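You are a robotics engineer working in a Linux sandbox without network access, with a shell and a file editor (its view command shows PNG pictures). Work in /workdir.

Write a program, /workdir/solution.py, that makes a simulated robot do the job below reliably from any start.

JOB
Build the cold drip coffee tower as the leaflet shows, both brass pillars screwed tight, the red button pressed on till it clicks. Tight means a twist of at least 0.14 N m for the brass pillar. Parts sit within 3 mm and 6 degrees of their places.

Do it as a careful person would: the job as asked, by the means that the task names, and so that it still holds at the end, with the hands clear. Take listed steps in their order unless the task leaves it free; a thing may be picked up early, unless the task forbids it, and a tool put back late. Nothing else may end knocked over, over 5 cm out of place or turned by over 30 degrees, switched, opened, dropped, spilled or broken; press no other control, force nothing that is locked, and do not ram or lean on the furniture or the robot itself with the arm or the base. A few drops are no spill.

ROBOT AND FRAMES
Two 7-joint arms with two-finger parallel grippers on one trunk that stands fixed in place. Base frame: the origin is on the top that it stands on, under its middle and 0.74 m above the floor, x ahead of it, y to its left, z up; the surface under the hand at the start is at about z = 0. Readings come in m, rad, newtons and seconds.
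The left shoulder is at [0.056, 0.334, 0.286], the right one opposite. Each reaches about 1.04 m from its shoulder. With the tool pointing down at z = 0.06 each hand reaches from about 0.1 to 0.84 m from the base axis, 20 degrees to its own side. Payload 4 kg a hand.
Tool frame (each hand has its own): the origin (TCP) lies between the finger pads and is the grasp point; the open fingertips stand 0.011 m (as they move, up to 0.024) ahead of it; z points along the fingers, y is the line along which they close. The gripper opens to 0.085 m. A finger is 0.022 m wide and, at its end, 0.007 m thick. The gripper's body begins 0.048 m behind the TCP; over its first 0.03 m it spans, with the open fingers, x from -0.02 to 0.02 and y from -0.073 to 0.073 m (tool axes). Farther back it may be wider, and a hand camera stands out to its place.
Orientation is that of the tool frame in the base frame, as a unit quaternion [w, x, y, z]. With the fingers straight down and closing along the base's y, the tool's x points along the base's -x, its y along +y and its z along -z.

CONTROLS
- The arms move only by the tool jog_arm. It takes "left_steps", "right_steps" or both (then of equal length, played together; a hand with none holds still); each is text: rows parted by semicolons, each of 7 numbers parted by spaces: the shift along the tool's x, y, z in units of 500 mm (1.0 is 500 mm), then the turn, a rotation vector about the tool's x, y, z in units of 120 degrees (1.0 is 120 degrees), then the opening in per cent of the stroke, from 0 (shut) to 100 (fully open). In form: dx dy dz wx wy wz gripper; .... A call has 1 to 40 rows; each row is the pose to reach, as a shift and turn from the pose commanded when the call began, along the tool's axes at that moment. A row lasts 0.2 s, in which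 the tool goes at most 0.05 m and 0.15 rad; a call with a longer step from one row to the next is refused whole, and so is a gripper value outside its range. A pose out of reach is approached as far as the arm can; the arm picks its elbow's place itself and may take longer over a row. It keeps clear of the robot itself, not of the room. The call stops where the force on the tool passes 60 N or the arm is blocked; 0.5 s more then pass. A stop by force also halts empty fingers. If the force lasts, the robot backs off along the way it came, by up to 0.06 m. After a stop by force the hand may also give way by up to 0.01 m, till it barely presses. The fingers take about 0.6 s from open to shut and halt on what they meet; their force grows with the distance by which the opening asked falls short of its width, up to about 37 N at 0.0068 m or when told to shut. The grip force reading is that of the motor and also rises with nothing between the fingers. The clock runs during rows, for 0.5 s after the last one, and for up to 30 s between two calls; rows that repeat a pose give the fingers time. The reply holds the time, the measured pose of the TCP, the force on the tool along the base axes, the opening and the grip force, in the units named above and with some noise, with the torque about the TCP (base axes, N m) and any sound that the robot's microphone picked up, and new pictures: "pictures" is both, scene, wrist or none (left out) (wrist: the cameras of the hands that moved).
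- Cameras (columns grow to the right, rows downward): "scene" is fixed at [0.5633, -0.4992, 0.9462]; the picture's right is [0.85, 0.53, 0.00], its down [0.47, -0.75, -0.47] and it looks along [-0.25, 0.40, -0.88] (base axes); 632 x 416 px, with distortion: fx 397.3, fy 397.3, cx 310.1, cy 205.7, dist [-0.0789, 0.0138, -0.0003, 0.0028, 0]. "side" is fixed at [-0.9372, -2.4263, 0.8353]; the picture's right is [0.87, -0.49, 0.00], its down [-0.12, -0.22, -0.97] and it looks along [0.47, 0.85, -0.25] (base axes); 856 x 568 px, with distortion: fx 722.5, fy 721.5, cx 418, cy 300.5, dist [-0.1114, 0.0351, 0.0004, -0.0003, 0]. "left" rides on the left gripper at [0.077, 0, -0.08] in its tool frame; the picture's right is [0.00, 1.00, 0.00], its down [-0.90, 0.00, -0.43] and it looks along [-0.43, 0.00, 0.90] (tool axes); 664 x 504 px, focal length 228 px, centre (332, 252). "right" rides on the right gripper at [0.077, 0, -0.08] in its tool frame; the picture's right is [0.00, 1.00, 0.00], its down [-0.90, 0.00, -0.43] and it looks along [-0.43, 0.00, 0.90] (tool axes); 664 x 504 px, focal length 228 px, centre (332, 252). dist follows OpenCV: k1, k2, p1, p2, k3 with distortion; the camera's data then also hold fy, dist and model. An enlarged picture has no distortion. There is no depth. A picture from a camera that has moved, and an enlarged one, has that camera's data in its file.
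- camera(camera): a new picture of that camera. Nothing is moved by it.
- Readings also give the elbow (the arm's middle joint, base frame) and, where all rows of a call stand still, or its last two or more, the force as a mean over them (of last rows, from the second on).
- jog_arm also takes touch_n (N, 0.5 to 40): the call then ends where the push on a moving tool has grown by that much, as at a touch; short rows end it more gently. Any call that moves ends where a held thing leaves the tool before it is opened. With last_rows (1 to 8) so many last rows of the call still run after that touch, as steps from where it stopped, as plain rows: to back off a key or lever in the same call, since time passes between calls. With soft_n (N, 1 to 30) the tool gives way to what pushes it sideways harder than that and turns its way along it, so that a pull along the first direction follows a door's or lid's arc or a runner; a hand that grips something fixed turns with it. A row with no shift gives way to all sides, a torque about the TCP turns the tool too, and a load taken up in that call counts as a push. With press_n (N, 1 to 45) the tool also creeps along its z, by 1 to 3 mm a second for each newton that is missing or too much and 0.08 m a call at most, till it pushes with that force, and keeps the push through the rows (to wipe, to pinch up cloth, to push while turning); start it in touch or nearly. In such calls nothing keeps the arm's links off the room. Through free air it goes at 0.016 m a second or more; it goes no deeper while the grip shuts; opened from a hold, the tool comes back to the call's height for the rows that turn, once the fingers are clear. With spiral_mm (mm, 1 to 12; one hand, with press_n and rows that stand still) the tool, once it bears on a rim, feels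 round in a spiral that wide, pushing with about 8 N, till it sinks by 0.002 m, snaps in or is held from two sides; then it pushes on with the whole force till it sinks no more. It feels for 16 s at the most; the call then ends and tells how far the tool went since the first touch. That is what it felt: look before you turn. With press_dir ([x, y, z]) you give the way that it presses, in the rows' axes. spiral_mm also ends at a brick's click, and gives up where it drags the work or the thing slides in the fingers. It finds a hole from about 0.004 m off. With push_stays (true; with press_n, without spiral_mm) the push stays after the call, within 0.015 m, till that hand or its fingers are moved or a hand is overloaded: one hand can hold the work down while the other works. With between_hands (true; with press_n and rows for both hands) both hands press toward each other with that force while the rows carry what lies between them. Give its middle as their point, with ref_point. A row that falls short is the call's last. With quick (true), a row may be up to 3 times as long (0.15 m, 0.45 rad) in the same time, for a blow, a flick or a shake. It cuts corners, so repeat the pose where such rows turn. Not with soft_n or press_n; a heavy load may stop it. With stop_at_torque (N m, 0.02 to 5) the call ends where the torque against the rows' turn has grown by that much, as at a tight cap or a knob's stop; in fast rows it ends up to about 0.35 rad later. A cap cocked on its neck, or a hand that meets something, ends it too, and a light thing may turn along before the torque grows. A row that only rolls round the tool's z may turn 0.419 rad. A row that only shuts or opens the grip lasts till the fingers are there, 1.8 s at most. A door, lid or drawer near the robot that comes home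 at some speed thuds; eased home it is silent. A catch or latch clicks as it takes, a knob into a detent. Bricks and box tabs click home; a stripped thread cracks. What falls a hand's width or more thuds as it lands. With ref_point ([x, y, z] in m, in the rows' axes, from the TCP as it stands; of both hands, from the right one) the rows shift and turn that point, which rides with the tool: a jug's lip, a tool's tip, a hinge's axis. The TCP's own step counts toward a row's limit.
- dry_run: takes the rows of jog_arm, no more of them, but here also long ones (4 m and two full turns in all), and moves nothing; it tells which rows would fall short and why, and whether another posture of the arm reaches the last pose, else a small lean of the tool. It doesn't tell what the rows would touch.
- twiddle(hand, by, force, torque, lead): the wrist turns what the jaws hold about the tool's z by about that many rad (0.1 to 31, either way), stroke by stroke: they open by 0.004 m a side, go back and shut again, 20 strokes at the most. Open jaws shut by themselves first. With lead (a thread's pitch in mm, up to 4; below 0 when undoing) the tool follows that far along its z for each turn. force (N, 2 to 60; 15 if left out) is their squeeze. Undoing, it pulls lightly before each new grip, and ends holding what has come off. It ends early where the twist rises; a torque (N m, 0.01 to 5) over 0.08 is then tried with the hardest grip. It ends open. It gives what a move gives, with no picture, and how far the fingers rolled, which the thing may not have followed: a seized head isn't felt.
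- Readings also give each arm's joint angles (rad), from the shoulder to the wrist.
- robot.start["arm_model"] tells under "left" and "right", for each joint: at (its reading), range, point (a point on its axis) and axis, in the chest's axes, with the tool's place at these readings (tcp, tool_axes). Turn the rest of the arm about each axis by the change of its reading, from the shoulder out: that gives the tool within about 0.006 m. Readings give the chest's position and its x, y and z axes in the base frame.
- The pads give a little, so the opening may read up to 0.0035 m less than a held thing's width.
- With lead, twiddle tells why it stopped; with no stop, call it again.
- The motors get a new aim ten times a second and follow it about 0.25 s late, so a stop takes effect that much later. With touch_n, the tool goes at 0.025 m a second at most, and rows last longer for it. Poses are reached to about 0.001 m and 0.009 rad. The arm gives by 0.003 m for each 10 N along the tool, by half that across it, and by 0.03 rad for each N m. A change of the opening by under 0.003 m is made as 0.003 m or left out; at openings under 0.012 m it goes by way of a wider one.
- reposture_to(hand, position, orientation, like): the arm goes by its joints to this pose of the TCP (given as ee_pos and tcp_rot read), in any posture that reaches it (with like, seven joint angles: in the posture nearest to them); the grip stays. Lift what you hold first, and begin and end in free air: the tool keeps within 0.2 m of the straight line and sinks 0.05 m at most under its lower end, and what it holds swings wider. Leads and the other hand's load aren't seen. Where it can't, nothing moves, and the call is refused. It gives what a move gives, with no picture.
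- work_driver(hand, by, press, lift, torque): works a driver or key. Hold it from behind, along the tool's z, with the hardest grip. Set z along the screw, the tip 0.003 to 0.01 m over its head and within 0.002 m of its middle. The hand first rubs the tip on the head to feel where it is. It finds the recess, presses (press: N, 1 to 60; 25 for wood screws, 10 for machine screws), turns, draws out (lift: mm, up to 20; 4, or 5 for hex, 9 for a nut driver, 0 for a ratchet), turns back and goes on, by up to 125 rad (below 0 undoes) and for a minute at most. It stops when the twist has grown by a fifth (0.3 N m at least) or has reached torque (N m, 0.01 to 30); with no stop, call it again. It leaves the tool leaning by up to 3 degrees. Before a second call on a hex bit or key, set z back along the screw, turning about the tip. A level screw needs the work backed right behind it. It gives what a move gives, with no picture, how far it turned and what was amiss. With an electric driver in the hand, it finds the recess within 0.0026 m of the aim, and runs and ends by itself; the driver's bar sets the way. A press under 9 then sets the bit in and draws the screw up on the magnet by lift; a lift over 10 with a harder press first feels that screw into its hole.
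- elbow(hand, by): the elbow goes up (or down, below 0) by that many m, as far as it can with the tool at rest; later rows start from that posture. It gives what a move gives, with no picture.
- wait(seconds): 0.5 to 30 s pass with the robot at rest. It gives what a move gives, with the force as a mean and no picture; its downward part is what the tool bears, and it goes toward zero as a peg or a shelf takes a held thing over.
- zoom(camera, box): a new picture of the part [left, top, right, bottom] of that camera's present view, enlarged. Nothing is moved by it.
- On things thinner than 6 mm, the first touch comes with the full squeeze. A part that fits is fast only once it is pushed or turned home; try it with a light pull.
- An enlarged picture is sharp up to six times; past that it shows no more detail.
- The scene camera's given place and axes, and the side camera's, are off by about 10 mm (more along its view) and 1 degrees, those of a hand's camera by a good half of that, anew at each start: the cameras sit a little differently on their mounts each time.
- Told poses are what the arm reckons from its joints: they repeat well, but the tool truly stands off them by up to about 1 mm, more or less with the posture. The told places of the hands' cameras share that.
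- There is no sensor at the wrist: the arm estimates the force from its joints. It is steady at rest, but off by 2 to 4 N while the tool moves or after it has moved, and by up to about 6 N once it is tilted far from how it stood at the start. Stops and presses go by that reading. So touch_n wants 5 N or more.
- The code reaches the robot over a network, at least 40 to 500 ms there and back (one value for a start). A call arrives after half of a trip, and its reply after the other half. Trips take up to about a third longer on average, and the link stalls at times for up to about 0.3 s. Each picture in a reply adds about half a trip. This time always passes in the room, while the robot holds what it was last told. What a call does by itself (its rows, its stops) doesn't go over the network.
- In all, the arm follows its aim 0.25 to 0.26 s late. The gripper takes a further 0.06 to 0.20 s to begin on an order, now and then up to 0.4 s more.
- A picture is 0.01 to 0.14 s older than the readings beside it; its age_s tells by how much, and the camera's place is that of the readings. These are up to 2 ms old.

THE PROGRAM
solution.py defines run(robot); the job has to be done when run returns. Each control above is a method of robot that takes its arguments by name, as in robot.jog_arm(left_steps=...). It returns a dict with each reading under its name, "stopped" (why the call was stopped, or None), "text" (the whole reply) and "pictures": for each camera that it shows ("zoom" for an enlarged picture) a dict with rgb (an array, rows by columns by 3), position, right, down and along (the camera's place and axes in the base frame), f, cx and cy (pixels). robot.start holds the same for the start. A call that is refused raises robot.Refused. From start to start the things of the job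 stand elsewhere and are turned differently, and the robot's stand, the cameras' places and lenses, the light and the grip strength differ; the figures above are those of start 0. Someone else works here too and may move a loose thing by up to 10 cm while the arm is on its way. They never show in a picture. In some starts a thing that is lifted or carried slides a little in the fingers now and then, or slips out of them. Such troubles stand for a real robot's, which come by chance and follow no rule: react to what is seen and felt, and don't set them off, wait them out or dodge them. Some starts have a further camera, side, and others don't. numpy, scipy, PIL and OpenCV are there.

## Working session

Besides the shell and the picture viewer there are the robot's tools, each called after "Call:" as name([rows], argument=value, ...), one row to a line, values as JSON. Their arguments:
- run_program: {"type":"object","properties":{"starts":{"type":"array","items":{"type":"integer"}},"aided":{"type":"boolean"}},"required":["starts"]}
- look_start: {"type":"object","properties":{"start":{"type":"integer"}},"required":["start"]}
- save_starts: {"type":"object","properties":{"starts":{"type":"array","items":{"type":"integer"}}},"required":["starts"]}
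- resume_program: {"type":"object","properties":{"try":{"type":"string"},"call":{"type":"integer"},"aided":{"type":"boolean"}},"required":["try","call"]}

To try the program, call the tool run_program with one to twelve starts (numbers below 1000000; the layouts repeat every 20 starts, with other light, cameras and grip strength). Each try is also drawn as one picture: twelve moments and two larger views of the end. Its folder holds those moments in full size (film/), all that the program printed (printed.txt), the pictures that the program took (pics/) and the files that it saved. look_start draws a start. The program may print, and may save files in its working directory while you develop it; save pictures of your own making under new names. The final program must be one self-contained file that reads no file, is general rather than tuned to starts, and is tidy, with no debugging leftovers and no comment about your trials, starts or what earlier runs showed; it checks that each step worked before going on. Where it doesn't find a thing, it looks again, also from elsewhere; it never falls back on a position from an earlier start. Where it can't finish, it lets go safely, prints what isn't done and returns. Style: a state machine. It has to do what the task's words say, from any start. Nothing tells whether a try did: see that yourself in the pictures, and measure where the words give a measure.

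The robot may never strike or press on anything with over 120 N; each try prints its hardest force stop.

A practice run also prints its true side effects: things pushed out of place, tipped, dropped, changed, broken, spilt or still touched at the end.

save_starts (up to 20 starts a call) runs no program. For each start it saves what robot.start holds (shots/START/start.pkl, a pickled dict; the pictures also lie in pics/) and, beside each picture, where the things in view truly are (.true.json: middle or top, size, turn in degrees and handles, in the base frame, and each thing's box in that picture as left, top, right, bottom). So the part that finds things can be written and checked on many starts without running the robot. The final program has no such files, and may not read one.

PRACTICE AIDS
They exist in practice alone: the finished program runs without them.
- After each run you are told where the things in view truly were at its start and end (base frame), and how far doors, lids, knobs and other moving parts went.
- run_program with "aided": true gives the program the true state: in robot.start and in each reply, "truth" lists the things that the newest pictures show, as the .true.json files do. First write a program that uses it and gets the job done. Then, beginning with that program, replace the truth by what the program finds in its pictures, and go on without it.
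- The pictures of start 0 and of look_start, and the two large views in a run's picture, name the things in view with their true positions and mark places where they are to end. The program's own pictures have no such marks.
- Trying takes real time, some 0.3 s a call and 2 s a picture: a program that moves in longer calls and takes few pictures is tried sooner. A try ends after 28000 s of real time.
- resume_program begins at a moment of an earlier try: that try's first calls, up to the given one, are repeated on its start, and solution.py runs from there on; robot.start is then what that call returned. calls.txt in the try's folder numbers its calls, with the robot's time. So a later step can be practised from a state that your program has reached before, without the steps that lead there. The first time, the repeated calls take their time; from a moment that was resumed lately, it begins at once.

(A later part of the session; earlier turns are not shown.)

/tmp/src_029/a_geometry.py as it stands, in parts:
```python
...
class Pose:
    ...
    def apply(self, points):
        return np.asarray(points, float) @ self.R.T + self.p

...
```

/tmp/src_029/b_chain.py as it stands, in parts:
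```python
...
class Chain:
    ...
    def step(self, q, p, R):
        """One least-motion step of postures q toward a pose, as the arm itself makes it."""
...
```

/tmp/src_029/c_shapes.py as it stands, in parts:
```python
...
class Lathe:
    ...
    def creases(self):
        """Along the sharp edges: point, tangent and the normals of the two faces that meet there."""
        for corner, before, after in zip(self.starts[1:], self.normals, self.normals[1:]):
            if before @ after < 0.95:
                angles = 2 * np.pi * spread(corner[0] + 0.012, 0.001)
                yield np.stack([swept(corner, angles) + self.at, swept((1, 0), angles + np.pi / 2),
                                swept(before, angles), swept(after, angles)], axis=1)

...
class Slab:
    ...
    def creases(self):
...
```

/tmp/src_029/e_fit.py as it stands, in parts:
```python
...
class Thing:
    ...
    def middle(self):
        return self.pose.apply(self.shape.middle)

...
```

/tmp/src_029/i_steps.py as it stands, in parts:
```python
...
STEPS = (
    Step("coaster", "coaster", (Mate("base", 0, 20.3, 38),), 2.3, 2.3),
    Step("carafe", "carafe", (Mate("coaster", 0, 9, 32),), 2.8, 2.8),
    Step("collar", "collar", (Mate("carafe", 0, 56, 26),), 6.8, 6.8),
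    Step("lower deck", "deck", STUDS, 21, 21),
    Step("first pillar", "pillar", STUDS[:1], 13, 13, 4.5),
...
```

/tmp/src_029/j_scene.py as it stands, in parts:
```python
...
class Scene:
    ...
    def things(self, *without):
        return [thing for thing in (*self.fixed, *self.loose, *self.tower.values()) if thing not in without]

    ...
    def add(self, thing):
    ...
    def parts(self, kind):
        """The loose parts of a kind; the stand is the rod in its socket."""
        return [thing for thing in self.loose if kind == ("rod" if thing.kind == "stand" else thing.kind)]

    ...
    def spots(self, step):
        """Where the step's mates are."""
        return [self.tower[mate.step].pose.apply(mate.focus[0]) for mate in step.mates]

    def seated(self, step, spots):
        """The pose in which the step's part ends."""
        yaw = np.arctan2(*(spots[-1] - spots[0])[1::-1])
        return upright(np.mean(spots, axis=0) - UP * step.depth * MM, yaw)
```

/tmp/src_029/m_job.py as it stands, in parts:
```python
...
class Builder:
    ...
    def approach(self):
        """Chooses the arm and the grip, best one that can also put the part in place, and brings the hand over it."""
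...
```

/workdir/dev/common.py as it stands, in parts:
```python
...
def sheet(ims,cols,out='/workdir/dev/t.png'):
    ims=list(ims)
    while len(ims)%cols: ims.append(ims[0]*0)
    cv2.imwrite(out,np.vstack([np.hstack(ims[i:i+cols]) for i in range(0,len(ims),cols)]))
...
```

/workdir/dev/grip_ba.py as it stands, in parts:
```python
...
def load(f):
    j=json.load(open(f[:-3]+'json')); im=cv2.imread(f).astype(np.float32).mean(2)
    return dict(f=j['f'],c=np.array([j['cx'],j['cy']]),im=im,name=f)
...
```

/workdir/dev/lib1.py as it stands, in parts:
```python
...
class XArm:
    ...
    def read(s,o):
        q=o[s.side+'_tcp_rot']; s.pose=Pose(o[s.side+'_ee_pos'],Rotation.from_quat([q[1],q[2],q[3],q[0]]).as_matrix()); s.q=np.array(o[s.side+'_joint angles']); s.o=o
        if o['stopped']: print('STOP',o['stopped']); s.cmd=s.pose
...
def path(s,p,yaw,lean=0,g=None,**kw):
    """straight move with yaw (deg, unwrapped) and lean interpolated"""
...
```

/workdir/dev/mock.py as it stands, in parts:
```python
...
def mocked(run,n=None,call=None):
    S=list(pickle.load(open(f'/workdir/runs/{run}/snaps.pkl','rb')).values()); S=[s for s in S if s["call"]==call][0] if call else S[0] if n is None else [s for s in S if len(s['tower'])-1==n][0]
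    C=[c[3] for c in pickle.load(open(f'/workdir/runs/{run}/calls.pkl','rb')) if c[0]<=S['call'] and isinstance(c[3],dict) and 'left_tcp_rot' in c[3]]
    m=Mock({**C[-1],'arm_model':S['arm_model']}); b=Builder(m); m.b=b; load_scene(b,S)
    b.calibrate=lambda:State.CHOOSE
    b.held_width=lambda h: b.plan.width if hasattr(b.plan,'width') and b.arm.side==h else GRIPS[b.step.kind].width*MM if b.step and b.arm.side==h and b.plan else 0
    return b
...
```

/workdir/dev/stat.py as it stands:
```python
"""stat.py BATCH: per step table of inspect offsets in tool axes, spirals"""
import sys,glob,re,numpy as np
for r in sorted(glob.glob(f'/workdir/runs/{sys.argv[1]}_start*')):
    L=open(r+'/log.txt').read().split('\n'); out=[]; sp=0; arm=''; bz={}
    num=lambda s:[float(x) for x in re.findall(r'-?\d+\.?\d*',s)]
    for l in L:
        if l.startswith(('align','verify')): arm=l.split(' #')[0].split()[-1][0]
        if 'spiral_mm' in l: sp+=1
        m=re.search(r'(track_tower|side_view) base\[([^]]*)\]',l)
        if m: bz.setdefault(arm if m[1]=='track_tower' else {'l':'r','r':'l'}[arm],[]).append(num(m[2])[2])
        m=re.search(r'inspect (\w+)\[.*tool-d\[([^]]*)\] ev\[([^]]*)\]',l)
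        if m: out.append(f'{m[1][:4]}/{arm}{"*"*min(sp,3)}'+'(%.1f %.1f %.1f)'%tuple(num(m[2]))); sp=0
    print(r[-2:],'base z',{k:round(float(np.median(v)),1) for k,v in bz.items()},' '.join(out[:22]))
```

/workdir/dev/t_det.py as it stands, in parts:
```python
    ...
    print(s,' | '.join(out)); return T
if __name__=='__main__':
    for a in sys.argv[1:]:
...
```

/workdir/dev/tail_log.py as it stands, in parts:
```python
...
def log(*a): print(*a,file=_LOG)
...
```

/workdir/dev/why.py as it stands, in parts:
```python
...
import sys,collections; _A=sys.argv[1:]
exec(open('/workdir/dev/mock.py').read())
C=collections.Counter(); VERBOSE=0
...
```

```bash
cd /workdir; show(){ awk -v a="DROP $2 " -v b="OUTCOME $2" 'index($0,a){f=1} f{print} index($0,b){f=0}' runs/026_start$1/log.txt | grep -E "DROP|TRUTH|OUTCOME|!!|search .*\[|plan |near " | cut -c1-140 | head -${3:-12} | sed "s/^/$1 /"; }; show 81 tank; show 82 chamber; show 83 carafe; show 85 chamber; show 89 carafe; show 81 rod; show 85 rod; show 86 "second pillar"; show 89 "second pillar"; show 84 "second pillar"
```

```text
81   DROP tank #642 carry row 11 at [ 194.9 -388.7  320. ]
81   !! Slip the tank slipped out of the fingers
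81   TRUTH [((265, -361, 37), 90, 134.0)]
81   search tank 0.31 tank[ 282.2 -344.1   35.8] lean[-39.2 -41.8] [3s]
81   near 0.19 tank[ 248.8 -339.6   36.8] lean[ 39.2 -41.8]
81   search tank 0.01 tank[ 277.8 -423.8   -6.9] lean[ 2.1 -4.6] [2s]
81   search tank 0.46 tank[ 280.  -344.2   34.6] lean[-39.2 -41.8] [3s]
81   near 0.24 tank[ 246.3 -376.8   38.1] lean[44.1 36.5]
81   search tank 0.09 tank[171.2 161.4   5.2] lean[ 2. -3.] [2s]
81   !! Trouble it is nowhere to be seen
81   search tank 0.46 tank[ 279.4 -343.9   34.8] lean[-39.2 -41.8] [3s]
81   near 0.24 tank[ 244.5 -344.    37.6] lean[ 39.2 -41.8]
82   DROP chamber #337 carry row 11 at [127.5  61.2 323.9]
82   !! Slip the chamber slipped out of the fingers
82   TRUTH [((240, 147, 24), 98, -159.0)]
82   search chamber 0.39 chamber[252.7 169.5  28.2] lean[-29.3 -48.5] [5s]
82   near 0.43 chamber[252.3 170.2  28.4] lean[-29.4 -48.4]
82   !! Trouble neither hand can get at it
82   !! Trouble neither hand can get at it
82   !! Trouble neither hand can get at it
82   !! Trouble neither hand can get at it
82 OUTCOME chamber FAILED [((240, 147, 24), 98, -159.0)]
83   DROP carafe #98 carry row 10 at [334.2  43.  214.9]
83   !! Slip the carafe slipped out of the fingers
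83   TRUTH [((197, -6, 28), 90, -28.0)]
83   search carafe 0.29 carafe[325.2 185.2  35.9] lean[-57.1  -3.5] [5s]
83   near 0.20 carafe[325.1 186.   34.1] lean[-57.1  -3.6]
83   search carafe 0.26 carafe[195.6 -10.3   5.8] lean[10.8 11. ] [5s]
83   near 0.13 carafe[175.    1.8  29.7] lean[ 48.3 -30.7]
83   search carafe 0.22 carafe[461.7 -81.6  34.3] lean[-57.1  -3.6] [4s]
83   near 0.11 carafe[434.8 -98.1  19.9] lean[-30.9   0.3]
83   search carafe 0.27 carafe[184.8  -8.7  30.5] lean[25.7 11.5] [2s]
83   near 0.14 carafe[208.3   4.7  17.9] lean[ 0.7 -1.9]
83   search carafe 0.09 carafe[330.7  53.8  44.6] lean[-27.6 -50.2] [2s]
85   DROP chamber #438 carry row 3 at [309.1 -64.1 204.8]
85   !! Slip the chamber slipped out of the fingers
85   TRUTH [((348, 1, 25), 98, 83.0)]
85   search chamber 0.16 chamber[322.   -0.5  28.4] lean[56.3  2.7] [5s]
85   near 0.17 chamber[338.2   6.7   4.8] lean[ 25.  -15.3]
85   search chamber 0.09 chamber[354.  -44.6  -5. ] lean[-0.9 -2. ] [4s]
85   search chamber 0.31 chamber[322.5  -0.2  26.5] lean[56.8  3.2] [23s]
85   near 0.19 chamber[359.1  -3.9   0.3] lean[-0. -1.]
85   search chamber 0.08 chamber[ 585.5 -523.1    5.8] lean[-15.3  22.8] [20s]
85   !! Trouble it is nowhere to be seen
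85   search chamber 0.27 chamber[322.5  -0.8  24.1] lean[56.8  2.6] [22s]
85   near 0.13 chamber[321.7  -0.5  28.4] lean[56.6  3.7]
89   DROP carafe #88 carry row 10 at [279.8  81.2 191.9]
89   !! Slip the carafe slipped out of the fingers
89   TRUTH [((124, 115, 28), 90, -162.0)]
89   search carafe 0.32 carafe[134.3  89.   27.6] lean[-21.1  53.3] [10s]
89   near 0.20 carafe[122.7 119.4   0.3] lean[-0.4 -0.6]
89   search carafe 0.29 carafe[438.9 -46.5  11.8] lean[ -0.2 -26.6] [6s]
89   near 0.03 carafe[448.5 -55.    0.6] lean[-0.  -0.1]
89   search carafe 0.16 carafe[359.5 -90.2  16.9] lean[13.6 23.7] [7s]
89   near 0.09 carafe[369.5 -96.1   8.4] lean[0.9 2. ]
89   search carafe 0.22 carafe[355.4 -25.3  23. ] lean[ -0.2 -27.4] [8s]
89   near 0.07 carafe[346.7 -43.6  18.8] lean[ 0.1 -0.7]
89   search carafe 0.14 carafe[310.1 -23.5  28.6] lean[  0.3 -28.7] [8s]
81   DROP rod #612 carry row 3 at [ 304. -351.  251.]
81   !! Slip the rod slipped out of the fingers
81   TRUTH [((351, -409, 11), 90, 12.0)]
81   search rod 0.32 rod[ 503.7 -204.6    1.3] lean[-57.3  -0. ] [11s]
81   near 0.27 rod[ 412.2 -207.2    4.2] lean[57.3  0. ]
81   search rod 0.31 rod[ 341.3 -367.8    7.5] lean[ 12.7 -55.9] [11s]
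81   near 0.51 rod[ 359.1 -450.4   10.7] lean[-12.7  55.8]
81   !! Trouble neither hand can get at it
81   !! Trouble neither hand can get at it
81   !! Trouble neither hand can get at it
81   !! Trouble neither hand can get at it
81 OUTCOME rod FAILED [((351, -409, 11), 90, 12.0)]
85   DROP rod #754 carry row 2 at [ 401.  -303.   203.6]
85   !! Slip the rod slipped out of the fingers
85   TRUTH [((376, -369, 9), 99, -25.0)]
85   search rod 0.60 rod[ 349.5 -401.2    0.3] lean[35.7 44.8] [15s]
85   near 0.60 rod[ 348.9 -401.9   -1.7] lean[35.6 44.7]
85   !! Trouble neither hand can get at it
85   !! Trouble neither hand can get at it
85   !! Trouble neither hand can get at it
85   !! Trouble neither hand can get at it
85 OUTCOME rod FAILED [((376, -369, 9), 99, -25.0)]
86   DROP second pillar #305 carry row 7 at [248.6 188.  297.1]
86   !! Slip the pillar slipped out of the fingers
86   TRUTH [((293, 217, 51), 0, -100.0)]
86   search pillar 0.42 pillar[293.8 217.7   4.1] lean[-0.6  0.2] [6s]
86   near 0.50 pillar[294.3 218.7   1.5] lean[0.2 0.3]
86   plan left yaw 80 open 42 q [-0.2   0.19 -0.73  2.28  0.19  0.72  1.09]
86   near 0.52 pillar[293.2 220.1   0.2] lean[0. 0.]
86   TRUTH [((261, 202, 20), 86, -45.0)]
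86   !! Trouble it isn't firmly in its place yet
86   search pillar 0.35 pillar[229.1 182.1  19.8] lean[44.5 35.6] [7s]
86   near 0.38 pillar[295.5 234.8   9.5] lean[-44.7 -35.7]
86   !! Trouble neither hand can get at it
89   DROP second pillar #331 carry row 0 at [456.3 258.2 185.2]
89   !! Slip the pillar slipped out of the fingers
89   TRUTH [((419, 295, 17), 90, 61.0)]
89   search pillar 0.42 pillar[460.3 277.6  17.5] lean[-51.6  24.9] [7s]
89   near 0.42 pillar[460.7 278.2  17.6] lean[-51.6  24.9]
89   !! Trouble neither hand can get at it
89   !! Trouble neither hand can get at it
89   !! Trouble neither hand can get at it
89   !! Trouble neither hand can get at it
89 OUTCOME second pillar FAILED [((419, 295, 17), 90, 61.0)]
84   DROP second pillar #328 carry row 12 at [262.2 180.1 297.5]
84   !! Slip the pillar slipped out of the fingers
84   TRUTH [((186, 191, 11), 87, -153.0)]
84   search pillar 0.60 pillar[205.1 152.2   8.7] lean[-24.8  51.6] [8s]
84   near 0.66 pillar[204.9 152.3   8.7] lean[-24.9  51.6]
84   plan right yaw -64 open 42 q [ 1.06  0.7  -0.45  1.42  0.31  1.07  0.45]
84   near 0.38 pillar[190.3 185.   -0.3] lean[0. 0.]
84   search deck 0.46 deck[207.1 101.4  99.8] lean[0. 0.] yaw 19.3 [1s]
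84   search deck 0.45 deck[207.2 101.2  99.7] lean[0. 0.] yaw 19.2 [1s]
84   search deck 0.38 deck[206.6  99.7  99.5] lean[0. 0.] yaw 13.0 [1s]
84   search deck 0.50 deck[207.1 100.2  99.3] lean[0. 0.] yaw 19.3 [1s]
84   search deck 0.45 deck[207.1  99.9  99.2] lean[0. 0.] yaw 19.7 [1s]
```

```bash
cd /workdir; awk '/== approach first finial/{f=1} /== approach seat/{f=0} f' runs/029_start112/log.txt | grep -v "side_view\|elbow" | cut -c1-190
```

```text
== approach first finial left #327 t653.0 real1513 cpu89 mb301
  plan right yaw -20 open 42 q [ 0.44  0.35 -0.72  2.11  0.32  0.8   1.43]
locate first finial right #329 t670.3 real1537 cpu92 mb301
  fit#331 refind finial[228.3 -54.8  -0. ] lean[0. 0.] d[-0.4  0.2 -0. ] tool-d[0.4 0.1 0. ] ev[0.8]
  near 0.80 finial[228.3 -54.8  -0.1] lean[0. 0.]
  fit#331 refind finial[226.2 -53.9  22.9] lean[ 0. -0.] d[-2.1  1.  -0.1] tool-d[2.3 0.2 0.1] ev[0.5]
pick first finial right #331 t670.3 real1541 cpu92 mb301
  fit#333 measure_part finial[228.6 -54.8  -0. ] lean[0. 0.] d[ 0.3  0.  -0. ] tool-d[-0.3  0.1  0. ] ev[0.82]
  #335 t674.6 jog_arm {'touch_n': 12} p[228.9 -55.   27. ] F[0.7, 0.4, 2.0] w41.5 g0.0 
  grip 17.7
carry first finial right #337 t677.0 real1554 cpu92 mb301
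  load#338 finial[228.8 -54.9  41.3] lean[-0.1 -0.1] tool-d[ 0. -0. -0.] -0.5:[0.44] -1.3:[0.46] -9.3:[0.11]
  yaw -20 q [ 0.61  0.54 -0.54  2.22  0.56  0.52  1.2 ] grip 17.7
set_down first finial right #339 t685.0 real1573 cpu93 mb301
  !! Trouble the hand finds no way to put it down
recover first finial right #339 t685.0 real1579 cpu99 mb301
carry first finial right #340 t693.4 real1594 cpu99 mb301
  load#341 finial[228.1 -55.1  90.4] lean[-0.1 -0.1] tool-d[-0. -0. -0.] -0.4:[0.55] -1.0:[0.55] -8.1:[0.12]
  yaw -50 q [ 0.25  0.32 -0.66  1.72  0.21  1.17  1.31] grip 17.7
align first finial right #343 t705.0 real1619 cpu100 mb301
  load#344 finial[345.3 -62.  229.8] lean[-0.1  0.1] tool-d[0. 0. 0.] -0.2:[0.61] -0.9:[0.63] -9.1:[0.21]
  fit#345 track_tower deck[320.   39.7 174.3] lean[0. 0.] yaw 76.6 d[-0.4  0.7 -0.2] tool-d[0.8 0.2 0.2] ev[0.71]
  fit#346 measure_mate pillar[306.9 -16.6 107.6] lean[0. 0.] d[ 0.4 -0.8  0.1] tool-d[-0.8 -0.2 -0.1] ev[0.71]
  #348 t708.4 jog_arm {'touch_n': 7.0} p[306.6 -16.9 229.5] F[-0.3, -0.6, 0.0] w17.7 g30.5 
  load#350 finial[306.3 -16.1 202.9] lean[-0.1  0.1] tool-d[ 0.4  0.3 -0.3] 0.3:[0.42, 0.63] 0.4:[0.42, 0.63] 1.0:[0.4, 0.48] 0.3:[0.43, 0.63] -12.1:[0.03, -0.01]
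insert first finial right #350 t708.4 real1636 cpu101 mb301
  #351 t709.9 jog_arm {'touch_n': 12} p[306.9 -17.5 224.5] F[0.6, 1.9, 1.2] w17.7 g30.2 
  #352 t712.6 jog_arm {'touch_n': 7.0} p[307.  -17.  209.1] F[-0.3, -0.7, 2.1] w17.7 g30.7 stopped in row 10 (right hand): TOUCH
  RESULT first finial off [-0.2  0.4  0.2]
release first finial right #352 t712.6 real1646 cpu101 mb301
verify first finial right #354 t714.6 real1650 cpu101 mb301
  fit#357 inspect finial[306.4 -16.3 182.2] lean[-0.  -0.2] d[-0.5  0.3 -0.1] tool-d[ 0.6 -0.2  0.1] ev[0.71, 0.77]
== approach second finial right #357 t715.8 real1655 cpu101 mb301
  plan left yaw -110 open 42 q [-0.13  0.32 -0.46  2.08  0.2   0.79 -1.67]
locate second finial left #359 t727.1 real1669 cpu102 mb301
  fit#361 refind finial[381.6 248.9   8. ] lean[0. 0.] d[-0.1 -0.3 -0. ] tool-d[-0.3 -0.   0. ] ev[0.83]
  near 0.83 finial[381.6 248.9   8. ] lean[0. 0.]
  fit#361 refind finial[382.4 251.1  30.9] lean[ 0. -0.] d[ 0.8  2.2 -0.1] tool-d[2.3 0.  0.1] ev[0.5]
pick second finial left #361 t727.1 real1672 cpu102 mb301
  fit#363 measure_part finial[381.6 248.7   8. ] lean[0. 0.] d[ 0.  -0.2 -0. ] tool-d[-0.2  0.1  0. ] ev[0.83]
  #366 t732.3 jog_arm {'touch_n': 12} p[381.9 248.8  34.8] F[-2.3, 1.3, 1.8] w42.0 g0.1 
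  grip 18.0
carry second finial left #368 t734.6 real1683 cpu102 mb301
  load#369 finial[381.9 248.7  48.2] lean[-0.2  0. ] tool-d[-0.  0.  0.] -0.3:[0.78] -1.0:[0.79] -8.7:[0.07]
  yaw -110 q [ 0.31  0.29 -0.69  1.72  0.2   1.2  -2.29] grip 18.0
align second finial left #370 t739.2 real1694 cpu103 mb301
  load#371 finial[312.4  40.6 240.2] lean[ 0. -0.] tool-d[0. 0. 0.] -0.2:[0.77] -0.9:[0.78] -11.9:[0.12]
  fit#372 track_tower deck[320.7  39.9 174. ] lean[0. 0.] yaw 76.6 d[ 0.8  0.2 -0.2] tool-d[0.5 0.6 0.2] ev[0.68]
  fit#373 measure_mate pillar[334.4  96.  107.4] lean[0. 0.] d[ 0.1 -0.9  0.1] tool-d[-0.8  0.4 -0.1] ev[0.73]
  #375 t743.7 jog_arm {'touch_n': 7.0} p[334.5  94.8 229.3] F[1.1, 0.7, 0.2] w18.0 g28.9 
  load#377 finial[334.5  95.2 202.1] lean[0.2 0.5] tool-d[ 0.5 -0.1  0.3] -0.3:[0.71, 0.39] -0.3:[0.71, 0.39] 6.0:[0.34, -0.13] -0.3:[0.71, 0.39] -6.5:[-0.04, -0.01]
insert second finial left #377 t743.7 real1709 cpu104 mb301
  #378 t745.1 jog_arm {'touch_n': 12} p[334.6  95.1 224.6] F[1.8, 0.4, 0.5] w18.0 g28.9 
  #379 t746.8 jog_arm {'touch_n': 7.0} p[334.4  95.9 219.7] F[1.0, 1.2, 0.0] w18.0 g28.7 stopped in row 5 (left hand): TOUCH
  load#380 finial[334.5  96.5 192.5] lean[ 0. -0.] tool-d[-0. -0. -0.] 0.4:[0.73] 0.1:[0.74] -7.6:[-0.0]
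  #381 t758.9 jog_arm {'press_n': 10, 'spiral_mm': 3, 'press_dir': [-0.009750944725836036, 8.482754777057462e-06, 0.9999524583723951]} p[336.   98.4 208.8] F[-4.1, 4.3, 0.6] w18.0 g28.1 the 
  RESULT second finial off [ 1.4  3.3 -0.6]
release second finial left #381 t758.9 real1767 cpu104 mb301
verify second finial left #383 t761.7 real1772 cpu104 mb301
  fit#386 inspect finial[332.6  93.5 182.9] lean[-1.   0.1] d[-1.8 -2.6  0.7] tool-d[-3.  -0.8 -0.7] ev[0.22, 0.74]
  fit#390 inspect finial[331.7  95.4 182.3] lean[ 0.4 -0.8] d[-2.7 -0.6  0.1] tool-d[ 1.3 -2.4 -0.1] ev[0.11, 0.75]
  fit#390 inspect finial[331.1  97.5 181.5] lean[0.1 0.3] d[-3.3  1.4 -3.7] tool-d[ 3.2 -1.6  3.7] ev[0.17, 0.72]
  fit#390 inspect finial[332.1  93.4 183. ] lean[ 0.8 -0.7] d[-2.3 -2.6 -9.2] tool-d[-0.5 -3.4  9.2] ev[0.04, 0.78]
  fit#390 inspect finial[334.3  99.5 194. ] lean[-2.9  2.1] d[-0.1  3.5 -8.2] tool-d[2.7 2.2 8.2] ev[0.55, 0.01]
  !! Trouble it isn't firmly in its place yet
recover second finial left #390 t773.5 real1793 cpu105 mb301
== approach second finial left #392 t776.0 real1796 cpu105 mb301
  plan left yaw 20 open 42 q [-0.1   0.32 -1.03  1.81  0.29  1.18  1.78]
locate second finial left #393 t781.0 real1802 cpu106 mb301
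  fit#395 refind finial[335.   98.3 181.7] lean[0.1 0.3] d[4.  0.9 0.3] tool-d[-4.  -0.5 -0.3] ev[0.76]
  near 0.75 finial[335.3  98.5 181.2] lean[0. 0.]
  fit#395 refind finial[332.2  97.1 204.5] lean[-0.1 -0.3] d[-2.9 -1.4 -0.2] tool-d[ 3.2 -0.4  0.2] ev[0.43]
pick second finial left #395 t781.0 real1805 cpu106 mb301
  fit#397 measure_part finial[335.2  98.3 181.7] lean[0. 0.] d[ 0.1 -0.1 -0. ] tool-d[-0.1 -0.1  0. ] ev[0.77]
  #399 t785.8 jog_arm {'touch_n': 12} p[335.1  97.8 208.5] F[-1.3, 2.1, -0.1] w42.0 g0.1 
  grip 17.7
carry second finial left #401 t788.7 real1819 cpu107 mb301
  load#402 finial[335.5  98.5 222. ] lean[ 0. -0.] tool-d[0. 0. 0.] -0.2:[0.52] -0.8:[0.52] -9.6:[0.08]
  yaw 40 q [-0.15  0.32 -0.91  1.75  0.27  1.21  1.61] grip 17.7
align second finial left #403 t790.7 real1826 cpu107 mb301
  load#404 finial[380.1 135.8 239.9] lean[-0.  0.] tool-d[-0. -0.  0.] -0.2:[0.38] -0.8:[0.4] -9.1:[0.08]
  fit#405 track_tower deck[325.   41.7 173.8] lean[0. 0.] yaw 79.9 d[ 4.3  1.7 -0.2] tool-d[-4.4 -1.4  0.2] ev[0.59]
  fit#406 measure_mate pillar[335.3  98.7 107.1] lean[0. 0.] d[ 0.1 -0.7 -0. ] tool-d[ 0.4 -0.6  0. ] ev[0.68]
  #408 t794.5 jog_arm {'touch_n': 7.0} p[335.2  98.9 229.1] F[-0.3, 2.4, -0.9] w17.7 g30.3 
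  load#410 finial[335.4  99.  202.5] lean[-0.3 -0. ] tool-d[ 0. -0. -0.] 0.0:[0.48, 0.43] -0.0:[0.49, 0.44] 3.9:[0.3, -0.04] -0.0:[0.49, 0.43] -6.4:[0.03, 0.03]
insert second finial left #410 t794.5 real1840 cpu108 mb301
  #411 t795.9 jog_arm {'touch_n': 12} p[335.3  98.8 223.7] F[-1.3, 1.7, -0.5] w17.7 g30.6 
  #412 t798.7 jog_arm {'touch_n': 7.0} p[335.1  98.5 208.4] F[-1.8, 1.4, 0.3] w17.7 g30.4 stopped in row 10 (left hand): TOUCH
  RESULT second finial off [-0.  -0.  -0.1]
release second finial left #412 t798.7 real1853 cpu108 mb301
verify second finial left #414 t800.7 real1857 cpu108 mb301
  fit#417 inspect finial[335.6  98.8 181.5] lean[-1.  -0.1] d[ 0.3  0.2 -0.4] tool-d[-0.3 -0.1  0.4] ev[0.75, 0.64]
```

```bash
cd /workdir; for r in runs/029_start*; do echo "${r#runs/029_}: $(cat $r/printed.txt | tr '\n' '|' | cut -c1-260) spirals $(grep -c spiral_mm $r/log.txt) slid $(grep -c SLID $r/log.txt) gone $(grep -c GONE $r/log.txt)"; done; python3 dev/stat.py 029 | cut -c1-700
```

```text
start101: first finial, carry: the finial slipped out of the fingers|first finial, approach: neither hand can get at it|first finial, approach: neither hand can get at it|first finial, approach: neither hand can get at it|first finial, approach: neither hand can get at  spirals 0 slid 1 gone 0
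start102: tank, carry: the tank slipped out of the fingers|The tower is built.| spirals 0 slid 1 gone 0
start103: collar, pick: it doesn't show from just before the fingers|The tower is built.| spirals 0 slid 0 gone 0
start104: The tower is built.| spirals 0 slid 0 gone 0
start105: The tower is built.| spirals 1 slid 0 gone 0
start106: upper deck, carry: the deck slipped out of the fingers|button, pick: it doesn't show from just before the fingers|The tower is built.| spirals 1 slid 0 gone 0
start108: tank, pick: it doesn't show from just before the fingers|The tower is built.| spirals 0 slid 0 gone 0
start110: The tower is built.| spirals 0 slid 0 gone 0
start111: The tower is built.| spirals 0 slid 1 gone 0
start112: upper deck, carry: the deck slipped out of the fingers|first finial, set_down: the hand finds no way to put it down|second finial, verify: it isn't firmly in its place yet|button, pick: it doesn't show from just before the fingers|button, verify: it isn't firm spirals 1 slid 2 gone 0
01 base z {'r': -0.9, 'l': 0.1} coas/r(-1.3 0.4 0.9) cara/r(0.2 0.7 0.9) coll/r(0.5 0.1 -0.6) deck/r(-0.1 0.3 0.1) pill/l(-1.3 0.2 1.1) pill/l(1.4 0.4 -0.5) cham/l(0.3 0.4 0.2) filt/r(1.0 0.1 -0.1) spre/r(0.2 -0.4 -0.2) deck/l(-0.1 0.4 0.7)
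02 base z {'r': 1.4, 'l': 0.4} coas/r(0.2 0.5 0.3) cara/l(-0.1 0.8 0.6) coll/r(-0.3 -0.4 0.7) deck/r(0.2 0.1 0.6) pill/l(0.2 0.6 0.7) pill/l(0.0 0.1 0.6) cham/r(-0.1 0.2 0.3) filt/r(0.4 -1.0 0.1) spre/r(0.1 0.4 0.5) deck/l(0.3 0.0 0.9) fini/l(0.1 0.0 0.5) fini/l(-0.6 0.1 0.1) seat/r(-0.0 -0.6 0.3) rod/r(0.8 0.1 -1.6) tank/l(0.6 0.0 0.4) lid/r(-0.1 -0.5 0.1) butt/r(0.1 0.2 -0.1)
03 base z {'l': -0.3, 'r': 1.1} coas/l(0.4 0.1 0.3) cara/l(0.4 -0.2 0.8) coll/l(0.3 0.0 0.9) deck/l(-0.0 -0.2 0.5) pill/l(0.5 -0.4 0.5) pill/l(-0.9 0.7 0.3) cham/r(-0.1 -0.6 0.3) filt/r(-0.5 0.5 0.1) spre/l(-0.4 0.2 -0.1) deck/l(-0.3 0.2 0.9) fini/l(0.3 0.2 0.6) fini/r(0.1 -0.3 0.4) seat/r(-0.2 -0.6 0.1) rod/r(-0.6 -0.4 -0.3) tank/r(-0.3 0.0 0.5) lid/r(-1.0 0.1 0.2) butt/r(-0.3 0.2 -0.2)
04 base z {'r': -0.1, 'l': 0.1} coas/r(0.3 0.2 0.5) cara/r(-0.1 0.3 0.8) coll/r(0.4 0.5 0.2) deck/l(-0.6 0.0 0.3) pill/l(0.2 0.4 0.3) pill/l(-0.9 0.6 1.8) cham/r(-0.7 0.9 -0.8) filt/r(0.5 0.4 0.1) spre/r(0.3 0.4 0.1) deck/l(-0.2 0.2 0.8) fini/l(-0.6 -0.1 0.5) fini/l(-0.2 0.2 0.5) seat/r(-0.1 0.0 0.1) rod/r(1.9 -0.5 -1.1) tank/r(-0.3 -0.7 0.2) lid/l(0.1 -0.2 -0.4) butt/r(-0.0 0.2 -0.2)
05 base z {'l': 0.2, 'r': 1.6} coas/l(-0.3 1.0 0.4) cara/r(-0.2 -0.3 0.8) coll/r(-0.4 -0.1 0.9) deck/l(0.3 0.0 0.6) pill/l(0.3 -0.2 0.7) pill/l(-0.1 0.2 1.3) cham/r(-1.0 -0.3 0.4) filt/r(0.2 0.0 0.1) spre/r(-0.1 -0.1 0.2) deck/l(0.3 -0.3 0.6) fini/l(-0.1 0.2 0.9) fini/l*(1.0 -1.5 2.0) seat/r(-0.1 0.8 0.1) rod/r(0.1 0.5 -0.0) tank/r(-0.6 0.2 0.4) lid/r(-0.8 0.8 0.0) butt/r(-0.1 -0.2 -0.2)
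06 base z {'l': 0.3, 'r': 0.6} coas/l(-0.4 -0.4 0.3) cara/r(0.6 0.9 0.7) coll/r(0.1 0.4 0.1) deck/l(-0.0 0.3 0.4) pill/l(-0.1 0.1 0.8) pill/l(1.2 0.6 0.6) cham/r(0.1 0.4 0.1) filt/r(0.4 0.1 -0.2) spre/r(-0.1 0.1 -0.1) deck/l*(0.7 -0.7 0.6) fini/l(-0.1 0.3 0.6) fini/l(-0.2 -0.0 0.2) seat/l(-0.5 -0.6 0.2) rod/r(0.2 0.2 -0.8) tank/r(-0.5 0.2 0.3) lid/r(0.7 0.6 -0.1) butt/r(-0.3 -0.3 -0.3)
08 base z {'l': 0.2, 'r': 0.9} coas/l(-0.7 0.1 0.9) cara/r(0.6 0.1 0.8) coll/r(-1.3 0.3 0.6) deck/l(0.6 0.7 0.4) pill/l(-0.6 0.2 0.5) pill/l(-0.0 0.3 0.4) cham/r(-0.3 -0.2 0.3) filt/r(-0.4 -0.1 0.0) spre/r(0.3 0.0 0.1) deck/l(0.0 0.2 0.7) fini/l(-0.2 0.4 0.4) fini/l(-0.3 -0.1 0.5) seat/l(0.0 0.5 0.1) rod/r(0.3 0.7 -0.5) tank/l(0.3 -0.5 0.5) lid/r(-1.0 0.1 0.1) butt/l(0.2 0.0 -0.2)
10 base z {'l': -0.5, 'r': -0.7} coas/l(0.0 1.0 0.4) cara/l(0.5 -0.3 0.8) coll/r(-0.9 -0.6 0.7) deck/l(0.5 0.3 0.5) pill/l(0.4 -0.4 -0.0) pill/l(-0.3 -0.6 -0.3) cham/r(0.2 -0.6 -0.1) filt/r(-0.2 -0.7 -0.4) spre/r(-0.4 -0.1 -0.1) deck/l(-0.3 0.5 0.5) fini/l(-0.5 -0.1 0.7) fini/l(-0.1 -0.2 0.4) seat/r(0.2 -0.2 0.1) rod/r(0.4 -0.2 -0.9) tank/r(-0.2 0.3 0.2) lid/r(-0.6 0.7 -0.6) butt/l(0.2 -0.1 -0.3)
11 base z {'l': 0.8, 'r': 1.1} coas/l(-0.1 0.0 0.6) cara/r(0.2 -0.2 1.0) coll/r(1.1 -0.4 0.9) deck/l(0.1 -0.2 0.2) pill/l(-0.3 -0.1 0.1) pill/l(-0.1 0.2 0.1) cham/l(-0.6 0.6 0.2) filt/r(0.1 0.2 0.0) spre/r(0.2 0.8 -0.0) deck/l(-0.4 0.5 0.7) fini/r(-0.0 -0.2 0.7) fini/l(-0.0 -0.3 0.4) seat/r(0.2 -0.5 0.3) rod/r(0.0 0.3 -1.0) tank/r(0.2 -0.1 0.3) lid/r(-0.1 -0.6 -0.2) butt/r(-0.2 0.1 -0.2)
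12 base z {'l': -0.4, 'r': -0.3} coas/l(-0.0 -0.4 0.3) cara/r(0.1 -0.5 0.5) coll/r(-0.1 -0.1 0.2) deck/l(0.3 0.5 0.2) pill/l(0.2 0.1 -0.1) pill/l(0.0 0.1 0.5) cham/r(0.1 0.0 0.1) filt/r(-0.2 0.2 0.1) spre/r(-0.1 -0.1 0.1) deck/l(0.4 -0.2 0.4) fini/r(0.6 -0.2 0.1) fini/l*(-3.0 -0.8 -0.7) fini/l(1.3 -2.4 -0.1) fini/l(3.2 -1.6 3.7) fini/l(-0.5 -3.4 9.2) fini/l(2.7 2.2 8.2) fini/l(-0.3 -0.1 0.4) seat/r(0.8 -0.6 0.1) rod/r(0.0 -0.2 -0.9) tank/r(0.4 -0.2 0.4) lid/l(0.4 0.3 -0.4) butt/r(1.4 0.2 2.7)
```

```bash
cd /workdir; cat > dev/stuck.py <<'E'
"""replays the 'neither hand' cases in the mock"""
exec(open('/workdir/dev/mock.py').read())
import re; VERBOSE=0
def stuck(pats):
    for d in sorted(sum((glob.glob(f'/workdir/runs/{p}') for p in pats),[])):
        L=open(d+'/log.txt').read().split('\n'); done=set(); S=pickle.load(open(d+'/snaps.pkl','rb'))
        for i,l in enumerate(L):
            if 'neither hand' in l:
                m=next(m for m in (re.match(r'== approach (.*) (left|right) #(\d+)',x) for x in L[i::-1]) if m)
                if m[1] in done: continue
                done.add(m[1]); ks=[k for k in S if k>=int(m[3])]
                if ks: yield os.path.basename(d),m[1],min(ks)
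def prep(r,name,call):
    b=mocked(r,call=call); b.step=next(s for s in STEPS if s.name==name); b.seat=b.scene.seated(b.step,b.scene.spots(b.step))
    b.part=max(b.scene.parts(b.step.kind),key=lambda t:t.pose.tilt); return b
def top(b,title):
    im=np.full((400,400,3),255,np.uint8); c=b.part.middle
    for t in b.scene.things():
        for p in t.pose.apply(t.shape.points if t.kind!='mat' else t.shape.creases[:,0]): cv2.circle(im,(int(200-(p[1]-c[1])*1400),int(200-(p[0]-c[0])*1400)),1,(0,0,255) if t is b.part else (200,200,200) if t.kind=='mat' else (int(min(255,p[2]*1500)),100,0),-1)
    cv2.putText(im,title,(3,14),0,.45,(0,0,0)); cv2.rectangle(im,(0,0),(399,399),(0,0,0)); return im
if __name__=='__main__':
    ims=[]
    for r,name,call in stuck(sys.argv[1:]):
        b=prep(r,name,call); t0=time.time(); im=top(b,f'{r} {name} {b.part.middle.round(2)}')
        try: o=b.approach(); o=f'{b.arm.side} lean {np.degrees(b.plan.stance.lean):.0f}'
        except Trouble as e: o=str(e)
        print(r,name,call,b.part.middle.round(3),'tilt %.0f bottom %.1f'%(np.degrees(b.part.pose.tilt),b.part.bottom*1e3),o,'%.0fs'%(time.time()-t0)); cv2.putText(im,o,(3,390),0,.45,(0,0,0)); ims.append(im)
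    sheet(ims,4)
E
OMP_NUM_THREADS=1 python3 dev/stuck.py '024_*' '025_*' '026_*' '029_start101'
```

```text
024_start88 coaster 49 [0.261 0.206 0.021] tilt 180 bottom 16.0 right lean 17 24s
026_start81 rod 627 [ 0.35  -0.409  0.011] tilt 91 bottom 8.0 right lean -90 3s
026_start82 chamber 349 [0.239 0.148 0.025] tilt 99 bottom 0.0 right lean -90 18s
026_start82 rod 591 [0.613 0.24  0.001] tilt 96 bottom -5.5 neither hand can get at it 2s
026_start83 carafe 203 [0.299 0.196 0.036] tilt 93 bottom 8.0 left lean -72 7s
026_start85 rod 764 [ 0.375 -0.369  0.002] tilt 86 bottom -4.2 neither hand can get at it 6s
026_start86 second pillar 361 [0.262 0.208 0.01 ] tilt 92 bottom 0.0 neither hand can get at it 11s
026_start87 first pillar 293 [0.371 0.093 0.009] tilt 90 bottom 0.0 neither hand can get at it 13s
026_start89 second pillar 341 [0.422 0.297 0.017] tilt 90 bottom 8.0 neither hand can get at it 3s
029_start101 first finial 337 [ 0.293 -0.091  0.009] tilt 88 bottom 0.0 neither hand can get at it 16s
```

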